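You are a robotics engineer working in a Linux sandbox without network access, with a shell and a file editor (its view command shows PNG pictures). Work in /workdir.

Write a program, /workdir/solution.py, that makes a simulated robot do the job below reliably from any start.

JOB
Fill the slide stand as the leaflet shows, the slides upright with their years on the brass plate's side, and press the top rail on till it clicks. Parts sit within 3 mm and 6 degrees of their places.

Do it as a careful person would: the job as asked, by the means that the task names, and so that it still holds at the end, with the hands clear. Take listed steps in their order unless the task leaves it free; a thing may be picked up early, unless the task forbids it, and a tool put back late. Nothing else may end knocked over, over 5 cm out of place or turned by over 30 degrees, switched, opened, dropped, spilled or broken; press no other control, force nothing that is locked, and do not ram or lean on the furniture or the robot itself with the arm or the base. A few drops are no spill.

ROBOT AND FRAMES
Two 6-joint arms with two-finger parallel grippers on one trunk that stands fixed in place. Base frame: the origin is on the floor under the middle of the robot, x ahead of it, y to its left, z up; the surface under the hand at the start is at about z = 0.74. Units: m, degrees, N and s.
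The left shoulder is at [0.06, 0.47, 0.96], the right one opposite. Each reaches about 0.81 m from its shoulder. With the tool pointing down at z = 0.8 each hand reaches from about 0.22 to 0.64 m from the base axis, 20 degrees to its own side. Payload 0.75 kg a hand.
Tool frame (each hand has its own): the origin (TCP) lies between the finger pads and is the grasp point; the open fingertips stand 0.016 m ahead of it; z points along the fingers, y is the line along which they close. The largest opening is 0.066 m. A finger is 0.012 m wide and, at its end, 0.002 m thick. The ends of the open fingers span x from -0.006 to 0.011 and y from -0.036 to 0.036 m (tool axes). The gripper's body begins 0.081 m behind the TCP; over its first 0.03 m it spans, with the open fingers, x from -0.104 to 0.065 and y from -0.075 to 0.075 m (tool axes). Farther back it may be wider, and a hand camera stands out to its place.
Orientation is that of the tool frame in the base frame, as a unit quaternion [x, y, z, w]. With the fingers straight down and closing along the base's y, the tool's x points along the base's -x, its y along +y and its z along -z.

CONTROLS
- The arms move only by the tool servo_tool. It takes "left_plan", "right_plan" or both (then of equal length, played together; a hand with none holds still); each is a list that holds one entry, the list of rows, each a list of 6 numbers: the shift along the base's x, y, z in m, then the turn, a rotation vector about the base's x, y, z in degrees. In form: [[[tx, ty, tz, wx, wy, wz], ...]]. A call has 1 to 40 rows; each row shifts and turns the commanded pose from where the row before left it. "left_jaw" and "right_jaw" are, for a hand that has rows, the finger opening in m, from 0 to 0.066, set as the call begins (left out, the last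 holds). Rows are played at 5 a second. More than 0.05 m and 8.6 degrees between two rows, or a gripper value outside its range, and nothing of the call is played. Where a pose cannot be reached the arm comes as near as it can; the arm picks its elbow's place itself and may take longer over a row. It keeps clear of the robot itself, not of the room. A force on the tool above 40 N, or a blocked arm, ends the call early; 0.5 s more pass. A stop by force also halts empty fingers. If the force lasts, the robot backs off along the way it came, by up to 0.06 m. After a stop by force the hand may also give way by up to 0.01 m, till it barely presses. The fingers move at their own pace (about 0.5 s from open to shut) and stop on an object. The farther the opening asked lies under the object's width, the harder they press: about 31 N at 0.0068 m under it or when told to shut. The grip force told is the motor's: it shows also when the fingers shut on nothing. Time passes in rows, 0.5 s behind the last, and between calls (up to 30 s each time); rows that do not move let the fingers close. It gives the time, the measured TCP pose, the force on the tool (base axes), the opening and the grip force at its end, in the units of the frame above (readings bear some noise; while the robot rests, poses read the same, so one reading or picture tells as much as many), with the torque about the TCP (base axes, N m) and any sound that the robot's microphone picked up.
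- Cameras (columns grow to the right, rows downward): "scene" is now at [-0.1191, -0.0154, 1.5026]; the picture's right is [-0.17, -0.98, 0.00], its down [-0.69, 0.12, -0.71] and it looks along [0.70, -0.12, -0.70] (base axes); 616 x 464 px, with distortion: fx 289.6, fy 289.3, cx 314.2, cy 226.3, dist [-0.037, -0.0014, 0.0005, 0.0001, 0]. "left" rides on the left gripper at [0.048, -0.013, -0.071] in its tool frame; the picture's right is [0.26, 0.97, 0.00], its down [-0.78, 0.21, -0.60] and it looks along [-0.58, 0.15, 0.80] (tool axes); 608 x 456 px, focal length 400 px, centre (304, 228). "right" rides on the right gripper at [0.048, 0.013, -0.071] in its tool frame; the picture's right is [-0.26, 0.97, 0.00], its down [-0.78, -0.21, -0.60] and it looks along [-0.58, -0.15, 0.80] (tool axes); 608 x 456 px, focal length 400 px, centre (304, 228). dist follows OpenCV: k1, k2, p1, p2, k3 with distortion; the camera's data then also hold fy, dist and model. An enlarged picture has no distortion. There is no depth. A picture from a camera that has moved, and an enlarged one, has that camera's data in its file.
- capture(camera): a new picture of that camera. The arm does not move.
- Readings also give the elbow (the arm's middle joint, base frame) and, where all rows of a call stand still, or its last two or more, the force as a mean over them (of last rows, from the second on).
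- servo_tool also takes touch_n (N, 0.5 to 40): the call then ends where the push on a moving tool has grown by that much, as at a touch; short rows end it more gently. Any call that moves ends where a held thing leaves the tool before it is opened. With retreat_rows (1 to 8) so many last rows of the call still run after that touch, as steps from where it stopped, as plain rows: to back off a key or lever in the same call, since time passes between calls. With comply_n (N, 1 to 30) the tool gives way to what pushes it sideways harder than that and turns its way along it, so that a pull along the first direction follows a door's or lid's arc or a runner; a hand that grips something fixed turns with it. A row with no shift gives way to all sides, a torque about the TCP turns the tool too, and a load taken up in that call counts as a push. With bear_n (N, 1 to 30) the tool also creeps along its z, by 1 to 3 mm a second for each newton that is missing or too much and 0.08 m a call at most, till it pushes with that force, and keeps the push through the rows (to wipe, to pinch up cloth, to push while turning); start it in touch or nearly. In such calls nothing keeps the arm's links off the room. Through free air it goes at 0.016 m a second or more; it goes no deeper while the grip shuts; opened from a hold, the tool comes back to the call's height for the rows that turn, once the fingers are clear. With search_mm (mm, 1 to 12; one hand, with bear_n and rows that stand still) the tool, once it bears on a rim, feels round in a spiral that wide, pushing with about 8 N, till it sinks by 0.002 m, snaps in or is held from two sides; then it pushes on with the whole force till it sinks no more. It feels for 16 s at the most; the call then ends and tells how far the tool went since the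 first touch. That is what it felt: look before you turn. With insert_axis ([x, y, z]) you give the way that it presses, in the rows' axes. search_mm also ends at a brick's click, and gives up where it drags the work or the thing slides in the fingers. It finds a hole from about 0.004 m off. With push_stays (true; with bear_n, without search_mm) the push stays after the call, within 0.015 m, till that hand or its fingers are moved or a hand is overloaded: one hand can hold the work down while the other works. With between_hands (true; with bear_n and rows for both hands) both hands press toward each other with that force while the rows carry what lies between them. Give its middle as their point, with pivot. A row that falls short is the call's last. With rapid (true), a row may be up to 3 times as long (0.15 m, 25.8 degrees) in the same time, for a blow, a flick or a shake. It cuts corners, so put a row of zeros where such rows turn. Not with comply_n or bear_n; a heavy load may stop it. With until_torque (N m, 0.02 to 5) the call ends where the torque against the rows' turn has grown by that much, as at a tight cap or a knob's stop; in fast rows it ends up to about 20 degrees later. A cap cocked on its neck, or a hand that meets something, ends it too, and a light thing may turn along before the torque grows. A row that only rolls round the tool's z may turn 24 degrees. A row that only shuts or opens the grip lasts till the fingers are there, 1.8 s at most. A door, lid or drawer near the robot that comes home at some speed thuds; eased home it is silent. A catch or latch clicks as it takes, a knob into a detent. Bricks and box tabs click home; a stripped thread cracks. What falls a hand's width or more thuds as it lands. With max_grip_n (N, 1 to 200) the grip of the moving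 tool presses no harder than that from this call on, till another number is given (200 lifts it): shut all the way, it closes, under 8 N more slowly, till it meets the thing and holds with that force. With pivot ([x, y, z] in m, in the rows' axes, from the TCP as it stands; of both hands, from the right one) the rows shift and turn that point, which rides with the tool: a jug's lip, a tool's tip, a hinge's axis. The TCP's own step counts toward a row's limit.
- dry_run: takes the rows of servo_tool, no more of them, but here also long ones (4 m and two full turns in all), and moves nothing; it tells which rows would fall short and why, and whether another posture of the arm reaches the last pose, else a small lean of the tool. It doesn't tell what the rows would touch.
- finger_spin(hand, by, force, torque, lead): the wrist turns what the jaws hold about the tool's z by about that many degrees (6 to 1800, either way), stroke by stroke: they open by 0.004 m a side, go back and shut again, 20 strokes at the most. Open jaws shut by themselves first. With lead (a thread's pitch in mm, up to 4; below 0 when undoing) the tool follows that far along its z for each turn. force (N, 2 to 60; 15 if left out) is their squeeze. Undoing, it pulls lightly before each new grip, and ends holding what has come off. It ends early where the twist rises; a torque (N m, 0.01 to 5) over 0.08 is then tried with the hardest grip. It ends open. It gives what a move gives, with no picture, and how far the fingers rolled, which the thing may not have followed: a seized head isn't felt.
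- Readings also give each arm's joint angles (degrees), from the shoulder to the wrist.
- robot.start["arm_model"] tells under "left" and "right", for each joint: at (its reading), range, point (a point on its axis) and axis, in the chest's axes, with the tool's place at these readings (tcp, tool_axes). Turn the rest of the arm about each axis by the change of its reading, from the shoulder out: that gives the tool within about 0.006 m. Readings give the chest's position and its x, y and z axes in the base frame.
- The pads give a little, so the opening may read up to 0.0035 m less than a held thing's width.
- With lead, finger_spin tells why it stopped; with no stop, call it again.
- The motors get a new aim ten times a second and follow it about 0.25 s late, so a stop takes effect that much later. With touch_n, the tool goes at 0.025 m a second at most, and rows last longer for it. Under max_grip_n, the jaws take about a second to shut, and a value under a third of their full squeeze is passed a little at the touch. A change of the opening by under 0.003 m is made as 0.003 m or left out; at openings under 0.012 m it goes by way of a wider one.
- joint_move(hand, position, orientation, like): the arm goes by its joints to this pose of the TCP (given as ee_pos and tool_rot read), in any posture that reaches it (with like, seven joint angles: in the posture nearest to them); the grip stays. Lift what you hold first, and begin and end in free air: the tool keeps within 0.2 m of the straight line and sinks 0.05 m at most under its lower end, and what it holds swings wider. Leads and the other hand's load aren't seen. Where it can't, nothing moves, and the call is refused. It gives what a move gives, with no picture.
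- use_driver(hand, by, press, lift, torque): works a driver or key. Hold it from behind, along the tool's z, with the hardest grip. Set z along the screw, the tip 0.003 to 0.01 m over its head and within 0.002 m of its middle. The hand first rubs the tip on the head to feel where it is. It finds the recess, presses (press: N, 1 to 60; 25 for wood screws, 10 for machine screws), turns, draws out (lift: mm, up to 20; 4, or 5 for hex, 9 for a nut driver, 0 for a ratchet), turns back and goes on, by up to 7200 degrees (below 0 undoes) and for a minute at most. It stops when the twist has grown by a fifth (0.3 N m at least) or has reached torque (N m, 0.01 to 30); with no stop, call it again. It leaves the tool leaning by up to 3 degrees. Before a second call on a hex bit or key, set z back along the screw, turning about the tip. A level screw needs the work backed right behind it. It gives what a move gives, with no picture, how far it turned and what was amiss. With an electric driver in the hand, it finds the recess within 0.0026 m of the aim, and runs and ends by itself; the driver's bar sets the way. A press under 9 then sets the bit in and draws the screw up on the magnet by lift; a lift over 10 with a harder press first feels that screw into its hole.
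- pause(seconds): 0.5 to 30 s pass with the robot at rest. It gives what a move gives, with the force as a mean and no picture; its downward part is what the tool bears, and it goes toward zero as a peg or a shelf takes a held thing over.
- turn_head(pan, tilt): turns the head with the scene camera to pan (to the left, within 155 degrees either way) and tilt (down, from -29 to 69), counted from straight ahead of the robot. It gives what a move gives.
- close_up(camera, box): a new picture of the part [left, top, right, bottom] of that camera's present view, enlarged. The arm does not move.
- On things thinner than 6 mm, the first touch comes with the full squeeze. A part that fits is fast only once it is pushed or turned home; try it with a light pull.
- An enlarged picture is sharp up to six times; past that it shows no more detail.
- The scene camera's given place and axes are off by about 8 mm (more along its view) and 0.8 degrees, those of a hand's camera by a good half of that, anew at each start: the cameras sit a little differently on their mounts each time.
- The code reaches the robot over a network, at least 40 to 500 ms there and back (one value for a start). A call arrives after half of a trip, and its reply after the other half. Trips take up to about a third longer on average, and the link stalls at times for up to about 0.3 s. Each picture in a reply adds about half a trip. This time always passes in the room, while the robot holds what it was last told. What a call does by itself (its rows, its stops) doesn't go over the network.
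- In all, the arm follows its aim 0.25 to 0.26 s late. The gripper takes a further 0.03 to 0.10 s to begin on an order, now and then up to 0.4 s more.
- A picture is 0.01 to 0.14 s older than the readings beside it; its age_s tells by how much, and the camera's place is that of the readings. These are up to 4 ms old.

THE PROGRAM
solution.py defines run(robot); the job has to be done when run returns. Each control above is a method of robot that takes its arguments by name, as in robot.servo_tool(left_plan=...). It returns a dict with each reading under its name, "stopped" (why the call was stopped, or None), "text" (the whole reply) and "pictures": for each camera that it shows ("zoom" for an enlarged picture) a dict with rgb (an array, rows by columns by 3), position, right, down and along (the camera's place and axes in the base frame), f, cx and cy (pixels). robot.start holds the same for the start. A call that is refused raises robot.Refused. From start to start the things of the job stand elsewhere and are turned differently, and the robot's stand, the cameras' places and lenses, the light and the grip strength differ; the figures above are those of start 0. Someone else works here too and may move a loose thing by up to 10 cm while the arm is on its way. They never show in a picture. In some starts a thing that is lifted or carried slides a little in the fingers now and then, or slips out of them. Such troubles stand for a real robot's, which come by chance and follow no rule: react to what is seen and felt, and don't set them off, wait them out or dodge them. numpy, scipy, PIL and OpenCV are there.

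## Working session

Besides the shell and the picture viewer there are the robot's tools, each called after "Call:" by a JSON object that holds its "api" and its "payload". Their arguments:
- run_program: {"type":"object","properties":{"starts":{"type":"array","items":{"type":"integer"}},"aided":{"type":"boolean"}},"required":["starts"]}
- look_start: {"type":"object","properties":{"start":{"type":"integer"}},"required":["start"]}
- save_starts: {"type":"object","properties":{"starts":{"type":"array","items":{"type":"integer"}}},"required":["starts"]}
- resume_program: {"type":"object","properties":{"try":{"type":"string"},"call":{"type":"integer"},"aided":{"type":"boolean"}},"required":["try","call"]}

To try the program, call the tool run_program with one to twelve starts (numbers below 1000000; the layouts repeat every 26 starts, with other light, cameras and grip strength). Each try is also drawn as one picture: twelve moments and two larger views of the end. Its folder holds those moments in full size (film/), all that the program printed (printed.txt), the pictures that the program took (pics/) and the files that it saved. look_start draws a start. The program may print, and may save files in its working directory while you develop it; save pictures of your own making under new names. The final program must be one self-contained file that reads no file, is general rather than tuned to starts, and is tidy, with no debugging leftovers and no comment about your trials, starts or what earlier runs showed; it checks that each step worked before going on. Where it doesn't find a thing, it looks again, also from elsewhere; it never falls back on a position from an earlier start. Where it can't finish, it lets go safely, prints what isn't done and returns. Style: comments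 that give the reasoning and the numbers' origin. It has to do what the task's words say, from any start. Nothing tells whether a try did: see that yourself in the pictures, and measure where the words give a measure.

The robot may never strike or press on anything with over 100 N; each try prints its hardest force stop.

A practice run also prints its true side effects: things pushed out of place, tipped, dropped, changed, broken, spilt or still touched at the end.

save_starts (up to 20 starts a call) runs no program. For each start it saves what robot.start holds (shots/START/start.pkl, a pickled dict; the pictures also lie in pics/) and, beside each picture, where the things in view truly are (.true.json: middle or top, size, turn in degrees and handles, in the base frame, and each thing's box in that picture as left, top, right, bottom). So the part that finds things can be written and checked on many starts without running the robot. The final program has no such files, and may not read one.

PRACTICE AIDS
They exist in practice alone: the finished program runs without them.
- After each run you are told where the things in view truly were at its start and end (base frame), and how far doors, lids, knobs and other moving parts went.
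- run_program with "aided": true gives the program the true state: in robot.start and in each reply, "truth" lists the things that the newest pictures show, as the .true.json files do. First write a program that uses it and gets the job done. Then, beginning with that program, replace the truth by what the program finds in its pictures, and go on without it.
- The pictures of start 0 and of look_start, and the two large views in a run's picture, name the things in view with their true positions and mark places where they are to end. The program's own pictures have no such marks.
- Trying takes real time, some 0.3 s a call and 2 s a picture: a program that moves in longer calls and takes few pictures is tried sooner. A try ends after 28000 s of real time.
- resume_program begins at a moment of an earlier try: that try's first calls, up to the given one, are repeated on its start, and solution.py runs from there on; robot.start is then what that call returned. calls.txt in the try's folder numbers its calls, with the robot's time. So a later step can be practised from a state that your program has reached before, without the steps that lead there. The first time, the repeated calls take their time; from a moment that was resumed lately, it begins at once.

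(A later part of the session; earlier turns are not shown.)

```bash
cd /workdir; sed -n 330,600p src/f_job.py; cat dev/aid.py dev/e8.py dev/build.py dev/ed.py
```

```text
        arm, G, spare = max(options, key=lambda o: min(o[2], 0.035) - abs(lean_of(o[1]) - 160) / 5000)
        trace("slide", colour, arm, G, spare)
        view = self.approach(arm, holder, slide.T @ G)
        # The slide is free to stand anywhere along its groove.
        fit = fit_near([view], [slide], [t for t in self.group(holder) if t is not slide], slide.T, spread([3, 0.3, 0.3], 0.3))
        trace("slide", view, fit)
        if fit.good():
            slide.T = fit.motion @ slide.T
        if year_contrast(view, slide) < 0.2:    # print gives 0.5 or more, a bare frame under 0.1
            slide.T = slide.T @ HALF_TURN
            raise Trouble(f"the {colour} slide has no year on this side")
        arm.settle(slide.T @ G, 0.002, jaw=0.061)
        if abs(arm.grip(SIDE - 0.006) - SIDE) > 0.004:
            raise Trouble(f"the grip on the {colour} slide failed")
        arm.carry_off(slide)
        del self.seat[colour]
        arm.move_by(z=0.028, step=0.007)

    def sight_slide(self, arm, target, mm=2.5, degrees=1.0):
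        """One picture of the held slide and the stand. Returns how far the slide is off the target."""
        view, slide = arm.look(), arm.load
        slide.T = arm.true @ arm.held
        # It can slip in the jaws' plane, and turn about the line of closing.
        fit = fit_either(view, [slide], self.group(self.stand), slide.T, spread(1.5, [3, 1.5, 1.5]), spread([2, 2, 6], [8, 3, 3]))
        trace("held", view, fit)
        if not fit.good():
            raise Trouble(f"the {slide.name} slide is not seen in the hand")
        slide.T = fit.motion @ slide.T
        arm.held = inv(arm.true) @ slide.T
        view.hide(slide)
        self.sight(arm, self.stand, mm, degrees, view)
        slide.T = arm.true @ arm.held
        return gap(inv(target) @ slide.T, np.eye(4))

    def feed(self, arm, mouth):
        """Lowers the held slide into the grooves under mouth, which take it within 2.5 mm."""
        self.other(arm).park()
        # For the first look the hand is held more upright, or the stand would be out of its view.
        tilt = np.degrees(np.arcsin(arm.held[2, 1]))
        arm.travel(shift(z=0.03) @ mouth @ turn("x", np.clip(tilt, -12, 12) - tilt) @ inv(arm.held))
        self.sight_slide(arm, mouth, 7, 3)
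        miss = 0
        for attempt in range(9):
            # A hand that has just swung wide stays higher, lest the slide catch on a post.
            arm.settle(arm.bringing(shift(z=0.006 + 0.008 * (miss > 0.004)) @ mouth))
            off = self.sight_slide(arm, mouth)
            trace("over", off)
            miss = np.abs(off[:2]).max()
            if miss > 0.0013 + 0.0001 * attempt or off[2] > 0.0105 or norm(off[3:]) > np.radians(2):
                continue
            # Down till the fingertips are 4 mm above the posts.
            tool = arm.bringing(mouth)
            room = min(carry(tool, p.corners)[:, 2].min() for p in finger_parts(SIDE)) - TABLE - POST_TOP - 0.004
            arm.glide(shift(z=-min(room, 0.018)) @ tool, step=0.006)
            off = self.sight_slide(arm, mouth)
            trace("in", off)
            if off[2] < -0.007 and np.abs(off[:2]).max() < 0.0025:
                return
        raise Trouble(f"the {arm.load.name} slide does not go into its grooves")

    def sits(self, arm, colour):
        """Whether a look from a face of the stand shows the slide right down in its slot."""
        slide = Thing(colour, SLIDE[colour], self.stand.T @ SLOT[colour])
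        faces = sorted(yaw_of(self.stand.T) + np.array([-90, 90]), key=lambda a: abs(wrap(a - yaw_of(arm.true))))
        self.other(arm).park()
        arm.travel(self.vantage(arm, slide.T[:3, 3], faces, [0.27], (12, 24, 0)), jaw=OPEN)
        view = self.sight(arm, self.stand)
        fit = fit_near([view], [slide], [t for t in self.group(self.stand) if t.name != colour], slide.T, spread(1, 1))
        trace("seated", view, fit)
        return fit.good(0.58, 25) and abs(fit.d[2]) < 0.0018

    def fill(self, colour):
        slide, arms = self.slides[colour], self.arms
        if colour in self.seat or self.carrier(slide):
            self.bring_stand(colour)
            if not self.carrier(slide):
                self.fetch_slide(colour)
            arm = self.carrier(slide)
            self.feed(arm, self.stand.T @ MOUTH[colour])
            arm.load = None
            arm.grip(0.06)
            arm.move_by(z=0.025, jaw=OPEN)
            arms = [arm, self.other(arm)]
        if not any(self.sits(arm, colour) for arm in arms):
            raise Trouble(f"the {colour} slide is not in its slot")
        slide.T = self.stand.T @ SLOT[colour]
        self.placed.append(colour)

    # ---- the rail ----------------------------------------------------------------------

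    def capping_options(self, stand):
        """(arm, grip, merit) for each grip with which the rail can be put on."""
        options = []
        for arm, (G, drawback) in itertools.product(self.arms, CAPPING_GRIPS):
            spare = self.cap_reach(arm, G, stand).max()
            if spare > 0.015 or drawback == 0:
                options.append((arm, G, min(spare, 0.03) - drawback / 200))
        return options

    def capping_merits(self, options, rail, stand):
        """Per option and rail pose, the least of its merit and the room there is for taking the rail."""
        things = [*self.holders, Thing("stand", STAND, stand, STAND_BULK)]
        merits = np.array([np.minimum(merit, arm.slack(rail @ G)) for arm, G, merit in options])
        for merit, (_, G, _) in zip(merits, options):
            worth = (merit > 0) & (merit > merits.max(0) - 0.008)
            T = rail[worth] @ G
            room = np.minimum(body_clearance(T, things) - 0.005, finger_clearance(T, NARROW, things) + 0.006)
            merit[worth] = np.minimum(merit[worth], room)
            merit[~worth] = np.minimum(merit[~worth], 0)
        return merits

    def ready_rail(self, path):
        """Slides the rail off the stand's path, to where a hand can take it near its middle."""
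        def gap_to_path(P):
            points = P[..., None, :3, 3] + np.linspace(-0.1, 0.1, 9)[:, None] * P[..., None, :3, 0]
            return np.min([(np.abs(carry(inv(T), points)[..., :2]) - STAND_BULK[0][:2]).max(-1).min(-1)
                           for T in path], axis=0) - RAIL_BULK[0][1]

        def ease(P):
            return self.capping_merits(options, P, path[-1]).max(0)

        def penalty(P):
            cost = np.where(gap_to_path(P) > 0.03, 0, np.inf)
            if np.any(cost == 0):
                cost[cost == 0] = 40 * np.maximum(0.02 - ease(P[cost == 0]), 0)
            return cost

        def is_done(T):
            if len(path) > 1:
                return gap_to_path(T) > 0.018
            return ease(T[None]) > 0.008

        options = self.capping_options(path[-1])
        self.shove(self.rail, RAIL_GRIPS, 0.02, penalty, is_done)

    def fetch_rail(self):
        self.ready_rail([self.stand.T])
        options = self.capping_options(self.stand.T)
        arm, G, _ = options[self.capping_merits(options, self.rail.T[None], self.stand.T).argmax()]
        trace("cap", arm, G)
        self.seize(arm, self.rail, G, 0.02)
        arm.carry_off(self.rail)
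        arm.move_by(z=0.02)

    def sight_rail(self, watcher):
        """Finds the rail over the stand. The hand that holds it sees little else, so the other
        hand looks, from two places some 70 degrees apart."""
        rail, stand, point = self.rail, self.group(self.stand), carry(self.stand.T @ CAP, [0, 0, 0])
        side, arm = 90 * np.sign(SHOULDER[watcher.side][1]), self.other(watcher)
        arm.relax()     # or it would creep on between the two pictures
        poses, room = self.vantages(watcher, point, side + np.arange(-70, 71, 10), (0.37, 0.4, 0.34), (24, 32, 18))
        a, b = max(((a, a + apart) for apart in range(3, 8) for a in range(15 - apart)),
                   key=lambda ends: (room[ends[0]:ends[1] + 1].min(), ends[1] - ends[0], -abs(sum(ends) - 14)))
        (first, second), middle = sorted(poses[[a, b]], key=lambda T: norm(gap(T, watcher.true)[:3])), poses[(a + b) // 2]
        if norm(gap(first, watcher.true)[:3]) > 0.02:
            watcher.travel(middle, first, jaw=OPEN)
        views = [self.sight(watcher, self.stand)]
        watcher.travel(middle, second)
        views.append(self.sight(watcher, self.stand))
        sigma = spread([9, 6, 6], 3)
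        fit = max((Fit(views, [rail], stand, rail.T, sigma, fit_wide(view, [rail], stand, rail.T, sigma).d).refine((10, 6, 4, 3))
                   for view in views), key=lambda f: f.score)
        fit = slid_along(fit, rail.T)
        for view in views:
            trace("rail", view, fit)
        if not fit.good():
            raise Trouble("the rail is not seen over the stand")
        rail.T = fit.motion @ rail.T
        arm.held = inv(arm.true) @ rail.T
        return gap(inv(same_way(self.stand.T @ CAP, rail.T)) @ rail.T, np.eye(4))

    def cap(self):
        if self.capped:
            return
        self.bring_stand("rail")
        if not self.carrier(self.rail):
            self.fetch_rail()
        arm = self.carrier(self.rail)
        cap = self.stand.T @ CAP @ turn("z", 180 * self.cap_reach(arm, inv(arm.held), self.stand.T).argmax())
        self.other(arm).park()
        arm.travel(shift(z=0.035) @ cap @ inv(arm.held))
        clicks = self.link.clicks
        self.seat_rail(arm, cap)
        if not arm.press(lambda: self.link.clicks > clicks):
            arm.move_by(z=0.02)
            raise Trouble("the rail does not click")
        self.capped, self.rail.T = True, cap
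        self.let_go(arm)
        self.other(arm).park()

    def seat_rail(self, arm, cap):
        watcher = self.other(arm)
        trace("rail", self.sight_rail(watcher))
        for attempt in range(6):
            arm.settle(arm.bringing(shift(z=RAIL_SKIRT + 0.005) @ cap))
            off = self.sight_rail(watcher)
            trace("rail over", off)
            # The skirt has 3 mm of play all round; the ends are 0.1 m from the middle.
            if max(abs(off[0]), abs(off[1]) + 0.1 * abs(off[5])) > 0.002 + 0.0002 * attempt or abs(off[4]) > np.radians(1.5):
                continue
            # The joints set off unevenly, so the hand is lined up once more just before the touch.
            tool = arm.bringing(cap)
            arm.settle(shift(z=RAIL_SKIRT + 0.002) @ tool, 0.0007)
            arm.glide(shift(z=-0.002) @ tool, step=0.005)
            off = self.sight_rail(watcher)
            trace("rail on", off)
            if off[2] + 0.09 * abs(off[4]) < RAIL_SKIRT - 0.0015:
                return
        raise Trouble("the rail does not go over the posts")

    def put_back(self):
        """Slides the stand, by its rail if that is on, to where it stood."""
        def misses(P):
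            return (norm(P[..., :2, 3] - self.origin[:2, 3], axis=-1) / 0.05,
                    np.abs(wrap(yaw_of(P) - yaw_of(self.origin))) / 30)

        # The task allows 5 cm and 30 degrees; 3 cm and 18 degrees leave room for what is mis-seen.
        if self.origin is not None:
            grips, width = (CAPPED_GRIPS, 0.02) if self.capped else (POST_GRIPS, 0.0125)
            self.shove(self.stand, grips, width, lambda P: 5 * np.hypot(*misses(P)), lambda T: max(misses(T)) < 0.6)

    # ---- setbacks ----------------------------------------------------------------------

    def withdraw(self):
        """After a setback: lets go of what is only being slid, and keeps what is being carried."""
        for arm in self.arms:
            arm.resume()
            if arm.load is None and arm.read[2, 3] < CLEAR - 0.03:
                self.let_go(arm)

    def persist(self, step, *arguments, tries=6):
        """Does one step. After a setback the hands draw back and all is surveyed anew."""
        for attempt in range(tries):
            try:
                if self.in_doubt:
                    self.withdraw()
                    self.survey()
                    self.in_doubt = False
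                step(*arguments)
                return True
            except (Trouble, self.link.robot.Refused) as trouble:
                print(f"Setback: {trouble}.")
                self.in_doubt = True
        return False

    def stand_down(self):
        """Takes anything still in a hand back to where it was picked up, and clears the hands."""
        def put_down(arm):
            if arm.load:
                arm.travel(shift(z=0.03) @ arm.source)
                arm.glide(arm.source, step=0.005, touch_n=15)
                self.let_go(arm)

        for step in [self.withdraw] + [partial(do, arm) for do in (put_down, Arm.park) for arm in self.arms]:
            try:
                step()
            except (Trouble, self.link.robot.Refused) as trouble:
                print(f"Setback: {trouble}.")


def run(robot):
    job = Job(robot)
    if all(job.persist(job.fill, colour) for colour in COLOURS):
        job.persist(job.cap)
    job.stand_down()
    back = job.persist(job.put_back, tries=4)
    job.stand_down()
    undone = [f"the {c} slide is not in the stand" for c in COLOURS if c not in job.placed]
    undone += ["the rail is not on"] * (not job.capped) + ["the stand is not back where it stood"] * (not back)
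    print(f"Not done: {'; '.join(undone)}." if undone else "The stand is filled and the rail has clicked on.")
import pickle, time
np.set_printoptions(precision=4,suppress=True,linewidth=170)
def mmdeg(d): return np.r_[d[:3]*1e3,np.degrees(d[3:])].round(1)
TRUTH={}
def take_truth(r):
    for t in r.get('truth') or []:
        n=t['name']
        if 'framed' in n: n=n.split()[0]
        elif n=='slide stand': n='stand'
        elif n=='top rail': n='rail'
        else: continue
        TRUTH[n]=t
_call=Link.call
NCALL=[0]
def call(self,control,**a):
    r=_call(self,control,**a); take_truth(r); NCALL[0]+=1
    with open('texts.txt','a') as f: f.write(f'--- {NCALL[0]} {control} '+str({k:(len(v[0]) if k.endswith('plan') else v) for k,v in a.items()})+'\n'+r['text']+'\n')
    if control not in('capture','close_up'):
        t=r['text'].lower()
        for w in ('thud','click','sound','crack','heard'):
            if w in t: print('   SOUND',NCALL[0],[l for l in t.split('\n') if w in l][0][:200]); break
        if r['stopped']: print('   STOP',NCALL[0],r['stopped'][:200])
    return r
Link.call=call
NOV=[0]
def overlay(v,things,others=(),tag=''):
    im=(255*(v.rgb/255.)**(1/1.3)).astype(np.uint8)[...,::-1].copy()
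    P,N,S=outline(v,things,others,step=3.0); U=v.project(P)
    for u in U[v.shows(U)].round().astype(int): im[u[1],u[0]]=(0,255,0)
    cv2.putText(im,f'{NOV[0]} c{NCALL[0]} {tag}',(4,16),0,0.5,(0,0,255),1)
    cv2.imwrite(f'ov_{NOV[0]:03d}.png',im); NOV[0]+=1
def true_survey(job):
    job.link.call('capture',camera='scene'); T=TRUTH
    job.stand.T=on_table(*T['stand']['centre'][:2],T['stand']['yaw'])
    job.rail.T=on_table(*T['rail']['centre'][:2],T['rail']['yaw'])
    job.holders=[]; job.seat={}
    for h,cs in (('left',('blue','purple','yellow')),('right',('white','red','green'))):
        p=(np.array(T[cs[2]]['centre'])+(np.array(T[cs[0]]['centre'])+T[cs[1]]['centre'])/2)/2
        H=Thing('holder',HOLDER,on_table(*p[:2],T[cs[0]]['yaw']),HOLDER_BULK); job.holders.append(H)
        for c,S in zip(cs,SEATS): job.slides[c].T=H.T@S; job.seat[c]=H
def trace(tag,*a):
    if isinstance(a[0],View):
        v,f=a[:2]; moved=[Thing(t.name,t.parts,f.motion@t.T) for t in f.things]
        print(f'{NCALL[0]:3d} ov{NOV[0]} {tag} {f.things[0].name} {f.share:.2f}/{f.points}',mmdeg(f.d)); overlay(v,moved,f.others,tag)
    elif tag=='surveyed':
        j=a[0]; print(f'{NCALL[0]:3d} surveyed',*[f'{t.name} {t.T[:2,3].round(3)} {yaw_of(t.T):.0f}' for t in j.obstacles()],'| truth',*[f"{n} {np.round(TRUTH[n]['centre'][:2],3)} {TRUTH[n]['yaw']:.0f}" for n in ('stand','rail') if n in TRUTH])
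    elif tag=='shove':
        th,arm,G,path,steps=a; print(f'{NCALL[0]:3d} shove',th.name,arm.side,'x',G[0,3].round(3),'z-axis',G[:3,2].round(2),'y-axis',G[:3,1].round(2),f'{steps}/{len(path)}',path[0][:2,3],round(yaw_of(path[0])),'->',path[steps-1][:2,3],round(yaw_of(path[steps-1])))
    else:
        print(f'{NCALL[0]:3d}',tag,*[x.side if isinstance(x,Arm) else mmdeg(x) if np.shape(x)==(6,) else (x[:3,3].round(3),x[:3,2].round(2)) if np.shape(x)==(4,4) else np.round(x,3) if isinstance(x,float) else x for x in a])
def show(a,tag=''):
    print(NCALL[0],tag,'t',a.link.now['time_s'],'true',a.true[:3,3],'read-cmd',mmdeg(gap(a.read,a.command)),'F',a.reading('force'),'w',a.reading('width'),a.reading('finger_force'))
def tr(link,*names):
    link.call('capture',camera='scene')
    for n in names: t=TRUTH[n]; print('   truth',n,t['centre'],t['yaw'],t.get('tilt'))


def save_state(job,name):
    st=dict(stand=job.stand.T,rail=job.rail.T,origin=job.origin,holders=[h.T for h in job.holders],placed=job.placed,capped=job.capped,
        seat={c:job.holders.index(h) for c,h in job.seat.items()},slides={c:s.T for c,s in job.slides.items()},
        head=job.head.cast,level=job.head.level,
        arms=[{**{k:v for k,v in a.__dict__.items() if k not in('link','load')},'load':a.load and a.load.name} for a in job.arms],ncall=NCALL[0])
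    pickle.dump(st,open(name,'wb'))
def load_state(robot,name):
    st=pickle.load(open(name,'rb')); job=Job.__new__(Job); link=Link(robot)
    _init=Arm.__init__; Arm.__init__=lambda a,l,s:a.__dict__.update(link=l,side=s); Job.__init__(job,robot); Arm.__init__=_init
    job.stand.T=st['stand']; job.rail.T=st.get('rail'); job.origin=st['origin']; job.placed=st.get('placed',list(COLOURS)); job.capped=st.get('capped',False)
    job.holders=[Thing('holder',HOLDER,T,HOLDER_BULK) for T in st['holders']]
    job.seat={c:job.holders[i] for c,i in st.get('seat',{}).items()}
    for c in COLOURS: job.slides[c].T=st['slides'][c] if 'slides' in st else job.stand.T@SLOT[c]
    for a,d in zip(job.arms,st['arms']):
        a.__dict__.update(d); n=d.get('load','rail' if a.side==st.get('side') else None); a.load=n and {**job.slides,'rail':job.rail}[n]
    NCALL[0]=st.get('ncall',0); job.plate_found=True; job.in_doubt=False
    job.head=Lookout(job.link); job.head.cast=st['head']; job.head.level=st['level']
    return job


import builtins
_LOG=open('log.txt','w')
def print(*a):
    s=' '.join(str(x) for x in a); s=f'{NCALL[0]} '*s.startswith(('Setback','The stand','Not done'))+s; _LOG.write(s+'\n'); _LOG.flush()
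    if any(w in s for w in ('Setback','is filled','TROUBLE','DROPPED','DONE','SOUND','STOP','truth ','Not done')) and 'surveyed' not in s or VERBOSE[0]: builtins.print(s[:170])
VERBOSE=[False]
_persist=Job.persist
def persist(job,*a,**k):
    r=_persist(job,*a,**k)
    if job.holders: save_state(job,f'state_{NCALL[0]}.pkl')
    return r
Job.persist=persist
_run=run
def run(robot):
    take_truth(robot.start); _run(robot); print('DONE calls',NCALL[0],'cpu',round(time.process_time()))
import sys,glob
fs=sorted(glob.glob('/workdir/src/[a-z]_*.py'))
if len(sys.argv)>1 and sys.argv[1].startswith('upto='): fs=[f for f in fs if f.split('/')[-1][0]<=sys.argv[1][5]]; sys.argv.pop(1)
open('/workdir/solution.py','w').write(''.join(open(f).read() for f in fs)+''.join('\n\n'+open('/workdir/dev/'+a).read() for a in sys.argv[1:]))
def sub(f,a,b):
    f='/workdir/src/'+f; s=open(f).read(); assert s.count(a)>=1,(f,a); open(f,'w').write(s.replace(a,b))
def between(f,a,b,new):
    f='/workdir/src/'+f; s=open(f).read(); i=s.index(a); j=s.index(b,i) if b else len(s); open(f,'w').write(s[:i]+new+s[j:])
```

```bash
cd /workdir; ls runs | tail -30; ls runs/023_start126 | head -20; grep -n -v "locate\|held \|seated\|over \| in \[" runs/023_start126/log.txt | sed -n 1,200p | cut -c1-220
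```

```text
019_start107
019_start108
019_start109
019_start110
019_start111
019_start112
019_start21
020_start111
021_start108
021_start111
022_start109
022_start111
022_start112
022_start113
022_start114
022_start115
022_start116
022_start21
023_start117
023_start118
023_start119
023_start120
023_start121
023_start122
023_start123
023_start124
023_start125
023_start126
023_start127
023_start128
calls.txt
film
film.png
log.txt
ov_000.png
ov_001.png
ov_002.png
ov_003.png
ov_004.png
ov_005.png
ov_006.png
ov_007.png
ov_008.png
ov_009.png
ov_010.png
ov_011.png
ov_012.png
ov_013.png
ov_014.png
ov_015.png
1:  8 ov0 survey stand 0.94/490 [-13.4 -18.2 -18.3   0.1  -0.8  -0.3]
2:  9 ov1 survey holder 0.70/142 [ -5.2 -10.7 -11.3  -0.7  -0.8   9.9]
3: 10 ov2 survey holder 0.89/142 [ -8.8   6.6 -15.8  -0.2  -1.4   8. ]
4: 11 ov3 survey rail 0.99/102 [ -5.  -14.8 -15.    0.3  -0.9  -0.4]
5: 11 plate 1.0 10.528 0.196
6: 11 surveyed stand [ 0.581 -0.096] -60 holder [0.58  0.229] -84 holder [ 0.6   -0.364] -106 rail [ 0.375 -0.08 ] 116 | truth stand [ 0.565 -0.107] -61 rail [ 0.36  -0.088] 115
7: 11 shove rail right x 0.003 z-axis [ 0.  0. -1.] y-axis [0. 1. 0.] 8/8 [ 0.375  -0.0798] 116 -> [0.315  0.0102] 63
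10: 24 felt 3.042
11: 27 dragged [0.319 0.013] 64
12: 33 ov6 survey stand 0.94/490 [-13.4 -18.2 -18.3   0.1  -0.8  -0.3]
13: 34 ov7 survey holder 0.65/142 [ -5.  -10.6 -11.1  -0.7  -0.8   9.9]
14: 35 ov8 survey holder 0.89/142 [ -7.9  12.1 -15.6  -0.4  -1.4  -4. ]
15: 36 ov9 survey rail 0.79/107 [ 4.3 -1.9 -2.  -0.7 -0.6  4. ]
16: 36 surveyed stand [ 0.581 -0.096] -60 holder [0.58  0.229] -84 holder [ 0.6   -0.364] -106 rail [0.322 0.009] -116 | truth stand [ 0.565 -0.107] -61 rail [0.309 0.003] 63
17: 36 shove stand right x 0.03 z-axis [ 0.    0.26 -0.97] y-axis [-1.  0.  0.] 11/11 [ 0.5808 -0.0962] -60 -> [ 0.4308 -0.1112] -135
20: 45 dragged [ 0.429 -0.109] -134
21: 51 ov12 survey stand 0.98/380 [  9.  -11.3 -17.2   0.8  -0.2   2.5]
22: 52 ov13 survey holder 0.68/142 [ -4.9 -10.5 -11.   -0.6  -0.8   9.8]
23: 53 ov14 survey holder 0.89/142 [ -9.    6.6 -15.9  -0.2  -1.4   8. ]
24: 54 ov15 survey rail 0.81/108 [ 2.5 -0.   2.  -0.7 -0.7  4. ]
25: 54 surveyed stand [ 0.429 -0.111] -134 holder [0.58  0.229] -84 holder [ 0.6   -0.364] -106 rail [0.322 0.008] -116 | truth stand [ 0.413 -0.12 ] -134 rail [0.309 0.003] 63
26: 54 shove stand right x -0.03 z-axis [ 0.  0. -1.] y-axis [-1.  0.  0.] 3/3 [ 0.4288 -0.1114] -134 -> [ 0.3988 -0.1114] -149
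29: 61 dragged [ 0.405 -0.116] -146
30: 67 ov18 survey stand 0.96/385 [  9.8 -10.4 -17.    0.8  -0.1  -2. ]
31: 68 ov19 survey holder 0.68/142 [ -5.4 -10.8 -11.5  -0.7  -0.8   9.9]
32: 69 ov20 survey holder 0.88/144 [ -7.6  11.3 -14.7  -0.3  -1.4   0. ]
33: 70 ov21 survey rail 0.80/108 [ 2.3  0.2  2.5 -0.7 -0.7  4. ]
34: 70 surveyed stand [ 0.405 -0.116] -146 holder [0.58  0.229] -84 holder [ 0.6   -0.364] -106 rail [0.322 0.008] 64 | truth stand [ 0.389 -0.125] -147 rail [0.309 0.003] 63
35: 70 slide red right (array([0.   , 0.001, 0.013]), array([ 0.  ,  0.17, -0.98])) 0.035
38: 75 ov24 slide red 0.98/136 [ 0.   0.1  0.1  0.4 -0.1 -0. ]
49: 90 slide yellow left (array([ 0.   , -0.004,  0.013]), array([ 0.  ,  0.62, -0.79])) 0.033
52: 95 ov35 slide yellow 0.90/177 [-0.   0.   0.1  0.3  0.1  0.1]
64:   SOUND 110 heard: thud
67:113 slide blue left (array([ 0.   , -0.004,  0.013]), array([ 0.  ,  0.62, -0.79])) 0.025
70:117 ov48 slide blue 0.99/173 [-0.   0.1  0.   0.3  0.   0.1]
81:131 slide green right (array([0.   , 0.001, 0.013]), array([ 0.  ,  0.17, -0.98])) 0.035
84:136 ov59 slide green 0.82/135 [0.  0.  0.1 0.2 0.  0. ]
95:150 slide white right (array([ 0.   , -0.001,  0.013]), array([ 0.  ,  0.34, -0.94])) 0.076
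98:154 ov70 slide white 0.94/146 [-0.  -0.2  0.3  0.2 -0.  -0.1]
109:169 slide purple left (array([ 0.   , -0.004,  0.013]), array([ 0.  ,  0.62, -0.79])) 0.026
112:174 ov81 slide purple 0.99/175 [-0.  -0.   0.   0.2  0.1  0. ]
126:192 cap right (array([0.003, 0.   , 0.02 ]), array([ 0.,  0., -1.]))
129:205 felt 1.731
131:209 Setback: the rail slipped out of the fingers.
132:214 ov94 survey stand 0.89/623 [ 12.8 -12.6 -16.5   0.8  -0.   -2.1]
133:215 ov95 survey holder 0.81/143 [  0.6 -14.7 -10.8   0.9  -0.8  -0.1]
134:216 ov96 survey holder 1.00/141 [  0.4 -15.  -13.7   1.6  -0.3   1.8]
135:217 ov97 survey rail 0.87/106 [ 7.4 -5.8 -5.5 -0.3 -0.4  2.7]
136:217 surveyed stand [ 0.405 -0.116] -146 holder [0.581 0.229] -84 holder [ 0.599 -0.364] -106 rail [0.345 0.054] 63 | truth stand [ 0.389 -0.125] -147 rail [0.332 0.047] 62
137:217 cap right (array([0.001, 0.   , 0.02 ]), array([ 0.17,  0.  , -0.98]))
140:228 felt 4.525
142:232 Setback: the rail slipped out of the fingers.
143:237 ov100 survey stand 0.89/623 [ 12.8 -12.6 -16.7   0.8  -0.1  -2.1]
144:238 ov101 survey holder 0.80/143 [  0.6 -14.7 -10.7   0.9  -0.8  -0.1]
145:239 ov102 survey holder 0.99/141 [  0.4 -15.1 -13.8   1.6  -0.3   1.8]
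146:240 ov103 survey rail 0.75/101 [ 14.5  -8.7 -13.7  -0.5  -0.4   4.9]
147:241 ov104 survey rail 0.37/92 [ 6.2 -3.1  2.1 -0.   0.2  4. ]
148:242 ov105 survey rail 0.42/85 [ 4.5  7.2 28.3 -0.1 -0.6 -4.5]
149:246 ov106 survey rail 0.50/90 [ 1.9 -2.6 20.  -0.8 -4.  -4.1]
150:247 ov107 survey rail 0.32/120 [-16.6   6.2  -5.6  -0.8  -3.7   0. ]
151:248 ov108 survey rail 0.59/64 [-11.9  11.8  -2.4  -1.    0.2  -2.3]
152:252 ov109 survey rail 0.45/159 [ 3.5 -1.4 -7.8 -1.8 -0.2 -3. ]
153:253 ov110 survey rail 0.56/137 [11.9  0.8 -3.6 -2.3 -1.5  1.3]
154:254 ov111 survey rail 0.75/72 [-49.    8.1   9.9  -2.2  -2.1  -2.5]
155:258 ov112 survey rail 0.67/103 [-2.8 -5.1  9.5 -1.6 -0.5  1.2]
156:259 ov113 survey rail 0.22/107 [ 0.3 -3.9 -7.1 -0.6  0.   4.9]
157:260 ov114 survey rail 0.36/116 [  1.9 -13.5  14.3   0.3  -0.    0.6]
158:265 ov115 survey rail 0.54/123 [-3.7  0.8 67.8 -4.1 -4.9 -4.8]
159:266 ov116 survey rail 0.30/120 [ -1.1 -12.9  11.2  -2.2   2.2  -0.5]
160:267 ov117 survey rail 0.23/115 [ 0.5 -0.6  4.1  0.9 -0.3 -1.1]
161:271 ov118 survey rail 0.69/72 [-34.1  -8.5  15.7   7.    0.4  -1.2]
162:272 ov119 survey rail 0.42/110 [ -5.7 -15.   -5.9  -0.8   0.   -1.8]
163:273 ov120 survey rail 0.19/104 [-2.6 -2.3 -2.6  0.1  0.4 -1.1]
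164:277 ov121 survey rail 0.74/62 [36.6 -7.  -1.4 -5.1 -0.  -0.1]
165:278 ov122 survey rail 0.49/100 [16.  12.7 -8.2 -0.   1.9  4.9]
166:279 ov123 survey rail 0.43/127 [ 2.4  7.6  3.   0.2 -0.6 -1.2]
167:280 Setback: the rail is nowhere to be seen.
168:282 ov124 survey stand 0.89/623 [ 12.8 -12.6 -16.6   0.8  -0.1  -2.1]
169:283 ov125 survey holder 0.82/143 [  0.5 -14.4 -10.5   0.9  -0.8  -0.1]
170:284 ov126 survey holder 0.99/141 [  0.4 -15.2 -13.9   1.6  -0.3   1.8]
171:285 ov127 survey rail 0.75/101 [ 14.5  -8.8 -13.7  -0.5  -0.4   4.9]
172:286 ov128 survey rail 0.37/91 [5.8 1.2 7.6 0.  0.6 3.7]
173:287 ov129 survey rail 0.40/84 [13.2 12.1 22.1  0.1  0.5 -3.5]
174:291 ov130 survey rail 0.52/89 [ 2.1 -2.4 19.2  0.5 -4.5 -4.2]
175:292 ov131 survey rail 0.33/111 [-15.3   8.1  -8.3  -0.7  -3.5  -3.8]
176:293 ov132 survey rail 0.60/63 [-9.9 12.2 -4.3 -1.3  0.6 -2.1]
177:297 ov133 survey rail 0.45/161 [ 2.4 -1.2 -8.5 -1.8  0.2 -3. ]
178:298 ov134 survey rail 0.67/147 [-23.2  -0.6 -27.8  -2.1   2.2  -0.4]
179:298 surveyed stand [ 0.405 -0.116] -146 holder [0.581 0.229] -84 holder [ 0.599 -0.364] -106 rail [ 0.508 -0.147] -84 | truth stand [ 0.389 -0.125] -147 rail [0.36  0.034] 65
180:298 cap right (array([-0.007,  0.   ,  0.017]), array([-0.5 ,  0.  , -0.87]))
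182:301 Setback: the rail is not where it was.
183:306 ov136 survey stand 0.89/623 [ 12.8 -12.6 -16.6   0.8  -0.1  -2.1]
184:307 ov137 survey holder 0.85/143 [  0.5 -14.5 -10.6   0.9  -0.8  -0.1]
185:308 ov138 survey holder 0.99/141 [  0.4 -15.1 -13.8   1.6  -0.3   1.8]
186:309 ov139 survey rail 0.75/101 [ 14.5  -8.7 -13.7  -0.5  -0.4   4.9]
187:310 ov140 survey rail 0.37/91 [-2.5 -0.3  6.3 -0.   0.1  4.1]
188:311 ov141 survey rail 0.48/87 [-33.6  12.   -5.8  -0.1  -1.2  -4.8]
189:315 ov142 survey rail 0.51/89 [ 2.4 -2.8 21.2 -0.8 -3.6 -3.9]
190:316 ov143 survey rail 0.31/135 [14.6 -1.4 -5.3 -0.2  2.7  4.5]
191:317 ov144 survey rail 0.57/56 [-9.2 12.9 -4.9 -1.1  0.8 -2. ]
192:321 ov145 survey rail 0.44/162 [ 2.6 -1.5 -7.9 -1.8 -0.5 -2.9]
193:322 ov146 survey rail 0.58/137 [17.1  0.4 -2.6 -2.2 -1.6  1.4]
194:323 ov147 survey rail 0.75/79 [-46.7   9.9  13.8  -1.   -1.4  -2.8]
195:327 ov148 survey rail 0.87/109 [ 8.  -1.1  8.7 -8.5  0.3 -3.1]
196:327 surveyed stand [ 0.405 -0.116] -146 holder [0.581 0.229] -84 holder [ 0.599 -0.364] -106 rail [0.384 0.047] -115 | truth stand [ 0.389 -0.125] -147 rail [0.36  0.034] 65
197:327 cap right (array([-0.001,  0.   ,  0.02 ]), array([-0.17,  0.  , -0.98]))
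200:340 felt 3.167
202:344 Setback: the rail slipped out of the fingers.
203:349 ov151 survey stand 0.88/623 [ 12.8 -12.6 -16.6   0.8  -0.1  -2.1]
204:350 ov152 survey holder 0.82/143 [  0.6 -14.6 -10.6   0.9  -0.9  -0.1]
205:351 ov153 survey holder 0.99/141 [  0.4 -15.2 -13.9   1.6  -0.3   1.8]
206:352 ov154 survey rail 0.81/100 [ 10.6  -7.6 -11.1   0.    0.2   3.5]
207:352 surveyed stand [ 0.405 -0.116] -146 holder [0.581 0.229] -84 holder [ 0.599 -0.364] -106 rail [0.397 0.039] 64 | truth stand [ 0.389 -0.125] -147 rail [0.383 0.031] 63
208:352 cap right (array([0.016, 0.   , 0.02 ]), array([ 0.17,  0.  , -0.98]))
211:364 felt 0.34
214:373 ov159 rail rail 0.86/113 [-2.   0.7  1.4  1.5 -0.3  0.7]
215:373 ov160 rail rail 0.86/113 [-2.   0.7  1.4  1.5 -0.3  0.7]
216:373 rail [ 0.8  2.7 39.1  1.2 -1.1  0.7]
219:378 ov163 rail rail 0.84/93 [-0.9 -0.6 -1.2  0.9 -0.  -0.3]
220:378 ov164 rail rail 0.84/93 [-0.9 -0.6 -1.2  0.9 -0.  -0.3]
224:384 ov167 rail rail 0.86/93 [0.5 0.9 1.4 0.7 0.8 0.2]
225:384 ov168 rail rail 0.86/93 [0.5 0.9 1.4 0.7 0.8 0.2]
226:384 rail on [ 2.7  1.6  7.2  1.7 -0.2  0.3]
229:391 ov171 rail rail 0.82/92 [ 0.3  0.2  0.2  0.7 -0.2 -0.1]
230:391 ov172 rail rail 0.82/92 [ 0.3  0.2  0.2  0.7 -0.2 -0.1]
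234:399 ov175 rail rail 0.82/93 [-0.4 -0.2  0.   0.1  0.7 -0.2]
235:399 ov176 rail rail 0.82/93 [-0.4 -0.2  0.   0.1  0.7 -0.2]
236:399 rail on [ 1.7  0.1  7.3  0.9 -0.2 -0.1]
239:405 ov179 rail rail 0.79/92 [ 0.7  0.5  0.7  0.7 -0.5 -0.1]
240:405 ov180 rail rail 0.79/92 [ 0.7  0.5  0.7  0.7 -0.5 -0.1]
244:411 ov183 rail rail 0.82/93 [-1.  -0.4 -0.3  0.5  1.1 -0.3]
245:411 ov184 rail rail 0.82/93 [-1.  -0.4 -0.3  0.5  1.1 -0.3]
246:411 rail on [ 2.1  0.8  7.4  0.8 -0.2  0.2]
249:418 ov187 rail rail 0.77/92 [ 1.1  1.   0.3  0.1 -1.   0.2]
250:418 ov188 rail rail 0.77/92 [ 1.1  1.   0.3  0.1 -1.   0.2]
254:424 ov191 rail rail 0.80/93 [-1.1 -0.7  0.1  0.1  1.7 -0.3]
255:424 ov192 rail rail 0.80/93 [-1.1 -0.7  0.1  0.1  1.7 -0.3]
256:424 rail on [ 2.3  0.6  7.4  1.  -0.3  0.2]
259:431 ov195 rail rail 0.85/94 [ 0.1  0.1  0.1 -0.2 -0.4  0. ]
260:431 ov196 rail rail 0.85/94 [ 0.1  0.1  0.1 -0.2 -0.4  0. ]
264:438 ov199 rail rail 0.83/92 [-0.3 -0.7 -0.7  0.5 -0.5  0.2]
265:438 ov200 rail rail 0.83/92 [-0.3 -0.7 -0.7  0.5 -0.5  0.2]
269:445 ov203 rail rail 0.78/93 [-0.3  0.5  0.6 -0.   0.7 -0.1]
270:445 ov204 rail rail 0.78/93 [-0.3  0.5  0.6 -0.   0.7 -0.1]
271:445 rail on [ 2.9  1.8  7.5  0.2 -0.3  0. ]
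273:453 ov205 survey stand 0.87/624 [ 13.  -12.5 -16.5   0.8  -0.   -2.1]
274:454 ov206 survey holder 0.81/143 [  0.5 -14.4 -10.5   0.9  -0.9  -0.1]
275:455 ov207 survey holder 0.99/141 [  0.4 -15.1 -13.8   1.6  -0.3   1.8]
276:456 ov208 survey rail 0.76/100 [ 13.3 -10.7 -10.7  -0.    0.3   2.8]
277:457 ov209 survey rail 0.40/94 [  6.1 -17.3  15.8  -0.1   0.1   4.1]
278:458 ov210 survey rail 0.52/87 [-33.2  12.3  -6.2  -0.1  -1.2  -4.8]
279:462 ov211 survey rail 0.48/95 [ 3.  -0.7 14.8 -0.6 -4.3 -4.2]
280:463 ov212 survey rail 0.39/137 [-6.5  3.2  9.3 -1.1 -2.8 -5. ]
281:464 ov213 survey rail 0.58/65 [ -7.1  15.8 -11.7   0.2   0.7   8.8]
282:468 ov214 survey rail 0.95/98 [-15.4  -3.9  -6.7  -0.2  -0.6  -5.2]
283:468 surveyed stand [ 0.405 -0.116] -146 holder [0.581 0.229] -84 holder [ 0.599 -0.364] -106 rail [0.407 0.06 ] 63 | truth stand [ 0.389 -0.124] -147 rail [0.383 0.031] 63
284:468 shove stand right x 0.033 z-axis [-0.5   0.   -0.87] y-axis [-0. -1.  0.] 12/12 [ 0.4048 -0.1161] -146 -> [ 0.5698 -0.1011] -71
287:477 dragged [ 0.573 -0.113] -73
288:483 ov217 survey stand 0.87/796 [ -5.3 -16.4 -17.1   0.3  -0.9   0.4]
289:484 ov218 survey holder 0.79/143 [  0.6 -14.7 -10.7   0.9  -0.8  -0. ]
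290:485 ov219 survey holder 0.98/141 [  0.4 -15.2 -13.9   1.6  -0.3   1.8]
291:486 ov220 survey rail 0.83/100 [  8.1  -9.5 -11.2   0.    0.2   2.9]
292:486 surveyed stand [ 0.573 -0.106] -72 holder [0.581 0.229] -84 holder [ 0.599 -0.364] -106 rail [0.398 0.04 ] -117 | truth stand [ 0.389 -0.124] -147 rail [0.383 0.031] 63
293:486 Not done: the rail is not on.
294:DONE calls 486 cpu 184
```

```bash
cd /workdir; grep -n "^--- 20[4-9] \|^--- 23[0-2] \|^--- 34[1-4] " -A22 runs/023_start126/texts.txt | grep -i "^[0-9]*:---\|right_ee_pos\|right_width\|right_finger\|right_force\|stopp\|heard\|left the\|slip\|time_s" | cut -c1-200; sed -n '/^--- 209 /,/^--- 210 /p' runs/023_start126/texts.txt
```

```text
3123:--- 204 servo_tool {'right_plan': 3}
3124-time_s: 390.9
3133-right_ee_pos: [0.3064, 0.0119, 0.7584]
3135-right_force: [0.0, 0.5, 4.1]
3137-right_width: 0.0661
3138-right_finger_force: 0.1
3145:--- 205 servo_tool {'right_plan': 3}
3146-time_s: 392.4
3155-right_ee_pos: [0.3065, 0.012, 0.7575]
3157-right_force: [-2.1, -2.6, 11.0]
3159-right_width: 0.0661
3160-right_finger_force: 0.0
3167:--- 206 servo_tool {'right_plan': 3}
3168-time_s: 393.8
3177-right_ee_pos: [0.3055, 0.0101, 0.7579]
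3179-right_force: [5.3, 9.8, -7.6]
3181-right_width: 0.0661
3182-right_finger_force: 0.0
3189:--- 207 servo_tool {'right_plan': 3, 'right_jaw': 0.0}
3190-time_s: 395.5
3200-right_ee_pos: [0.3044, 0.0105, 0.7591]
3202-right_force: [8.2, 16.9, -1.5]
3205-right_width: 0.0202
3206-right_finger_force: 32.6
3213:--- 208 servo_tool {'right_plan': 4}
3214-time_s: 397.1
3223-right_ee_pos: [0.3039, 0.0093, 0.7757]
3225-right_force: [0.8, 0.0, -8.3]
3227-right_width: 0.0202
3228-right_finger_force: 32.8
3235:--- 209 servo_tool {'right_plan': 14}
3236-time_s: 399.4
3245-right_ee_pos: [0.3061, 0.0139, 0.8904]
3247-right_force: [3.6, 6.7, 2.2]
3249-right_width: 0.0
3250-right_finger_force: 23.9
3257-stopped in row 5 (right hand): the held thing left the tool; the commanded pose is now the measured one
3560:--- 230 servo_tool {'right_plan': 3, 'right_jaw': 0.0}
3561-time_s: 438.4
3571-right_ee_pos: [0.3303, 0.0541, 0.763]
3573-right_force: [-1.1, -0.9, -0.9]
3576-right_width: 0.0202
3577-right_finger_force: 33.1
3584:--- 231 servo_tool {'right_plan': 4}
3585-time_s: 440.1
3594-right_ee_pos: [0.33, 0.0531, 0.7785]
3596-right_force: [0.6, 2.5, -9.3]
3598-right_width: 0.0202
3599-right_finger_force: 33.0
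3606:--- 232 servo_tool {'right_plan': 15}
3607-time_s: 442.5
3616-right_ee_pos: [0.3313, 0.0539, 0.9154]
3618-right_force: [0.3, 2.3, 0.8]
3620-right_width: 0.0
3621-right_finger_force: 22.7
3628-stopped in row 6 (right hand): the held thing left the tool; the commanded pose is now the measured one
4489:--- 341 servo_tool {'right_plan': 3}
4490-time_s: 620.5
4499-right_ee_pos: [0.362, 0.0505, 0.76]
4501-right_force: [13.6, 22.3, -8.3]
4503-right_width: 0.0657
4504-right_finger_force: 0.0
4511:--- 342 servo_tool {'right_plan': 3, 'right_jaw': 0.0}
4512-time_s: 622.8
4522-right_ee_pos: [0.3625, 0.0495, 0.7604]
4524-right_force: [12.5, 22.7, -2.1]
4527-right_width: 0.0171
4528-right_finger_force: 32.7
4535:--- 343 servo_tool {'right_plan': 4}
4536-time_s: 624.4
4545-right_ee_pos: [0.3619, 0.0476, 0.776]
4547-right_force: [1.0, 0.9, -8.3]
4549-right_width: 0.0169
4550-right_finger_force: 32.6
4557:--- 344 servo_tool {'right_plan': 16}
4558-time_s: 626.7
4567-right_ee_pos: [0.3642, 0.0497, 0.8917]
4569-right_force: [8.6, 12.8, 1.9]
4571-right_width: 0.0
4572-right_finger_force: 25.7
4579-stopped in row 5 (right hand): the held thing left the tool; the commanded pose is now the measured one
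--- 209 servo_tool {'right_plan': 14}
time_s: 399.4
left_ee_pos: [0.2624, 0.4231, 1.0623]
left_tool_rot: [0.003, 1.0, -0.01, 0.005]
left_force: [1.4, -0.2, 0.7]
left_wrist_torque: [-0.06, -0.02, -0.02]
left_width: 0.0661
left_finger_force: 0.1
left_joint angles: [12.1, -29.2, 0.0, 117.1, 1.0, 91.4, 11.7]
left_elbow: [-0.032, 0.4901, 1.251]
right_ee_pos: [0.3061, 0.0139, 0.8904]
right_tool_rot: [-0.523, 0.852, 0.012, 0.031]
right_force: [3.6, 6.7, 2.2]
right_wrist_torque: [-0.3, 0.02, 0.01]
right_width: 0.0
right_finger_force: 23.9
right_joint angles: [63.3, 39.5, 0.0, 62.9, -0.7, 73.9, 0.3]
right_elbow: [0.1661, -0.259, 1.1539]
right joints allow a turn about the tool's z of: [170.0, -170.0]
chest position: [-0.0001, 0.0001, 0.96]
chest axes: [[1.0, 0.0, 0.0], [0.0, 1.0, 0.0], [0.0, 0.0, 1.0]]
head pan, tilt: [0.0, 49.9]
stopped in row 5 (right hand): the held thing left the tool; the commanded pose is now the measured one
--- 210 servo_tool {'right_plan': 3, 'right_jaw': 0.045}
```

```bash
cd /workdir; grep -l "left the tool" runs/*/texts.txt; grep -H "slipped" runs/*/log.txt runs/*/printed.txt | cut -c1-150; ls -d runs/* | wc -l; grep -c "is filled" runs/*/log.txt | grep -v ":0" | wc -l; cd dev; cat ov.py; python3 ov.py 023_start126 3 97 103 154 159 160 c=3 s=0.8
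```

```text
runs/012_start21/texts.txt
runs/018_start101/texts.txt
runs/022_start116/texts.txt
runs/023_start126/texts.txt
runs/022_start116/log.txt:210 Setback: the rail slipped out of the fingers.
runs/023_start126/log.txt:209 Setback: the rail slipped out of the fingers.
runs/023_start126/log.txt:232 Setback: the rail slipped out of the fingers.
runs/023_start126/log.txt:344 Setback: the rail slipped out of the fingers.
runs/022_start116/printed.txt:210 Setback: the rail slipped out of the fingers.
runs/023_start126/printed.txt:209 Setback: the rail slipped out of the fingers.
runs/023_start126/printed.txt:232 Setback: the rail slipped out of the fingers.
runs/023_start126/printed.txt:344 Setback: the rail slipped out of the fingers.
71
18
import sys,glob
from sheet import sheet
run=sys.argv[1]; o=dict(a.split('=') for a in sys.argv[2:] if '=' in a); ids=[a for a in sys.argv[2:] if '=' not in a]
d=glob.glob(f'/workdir/runs/{run}*')[0]
fs=sorted(glob.glob(d+'/**/ov_*.png',recursive=True)); num=lambda f:int(f[-7:-4])
if ids:
    keep=[]
    for a in ids:
        lo,hi=(a.split('-')+[a])[:2]; keep+=[f for f in fs if int(lo)<=num(f)<=int(hi)]
    fs=keep
sheet(fs,'/workdir/pics/s.png',int(o.get('c',3)),float(o.get('s',1)),float(o.get('g',1)))
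```

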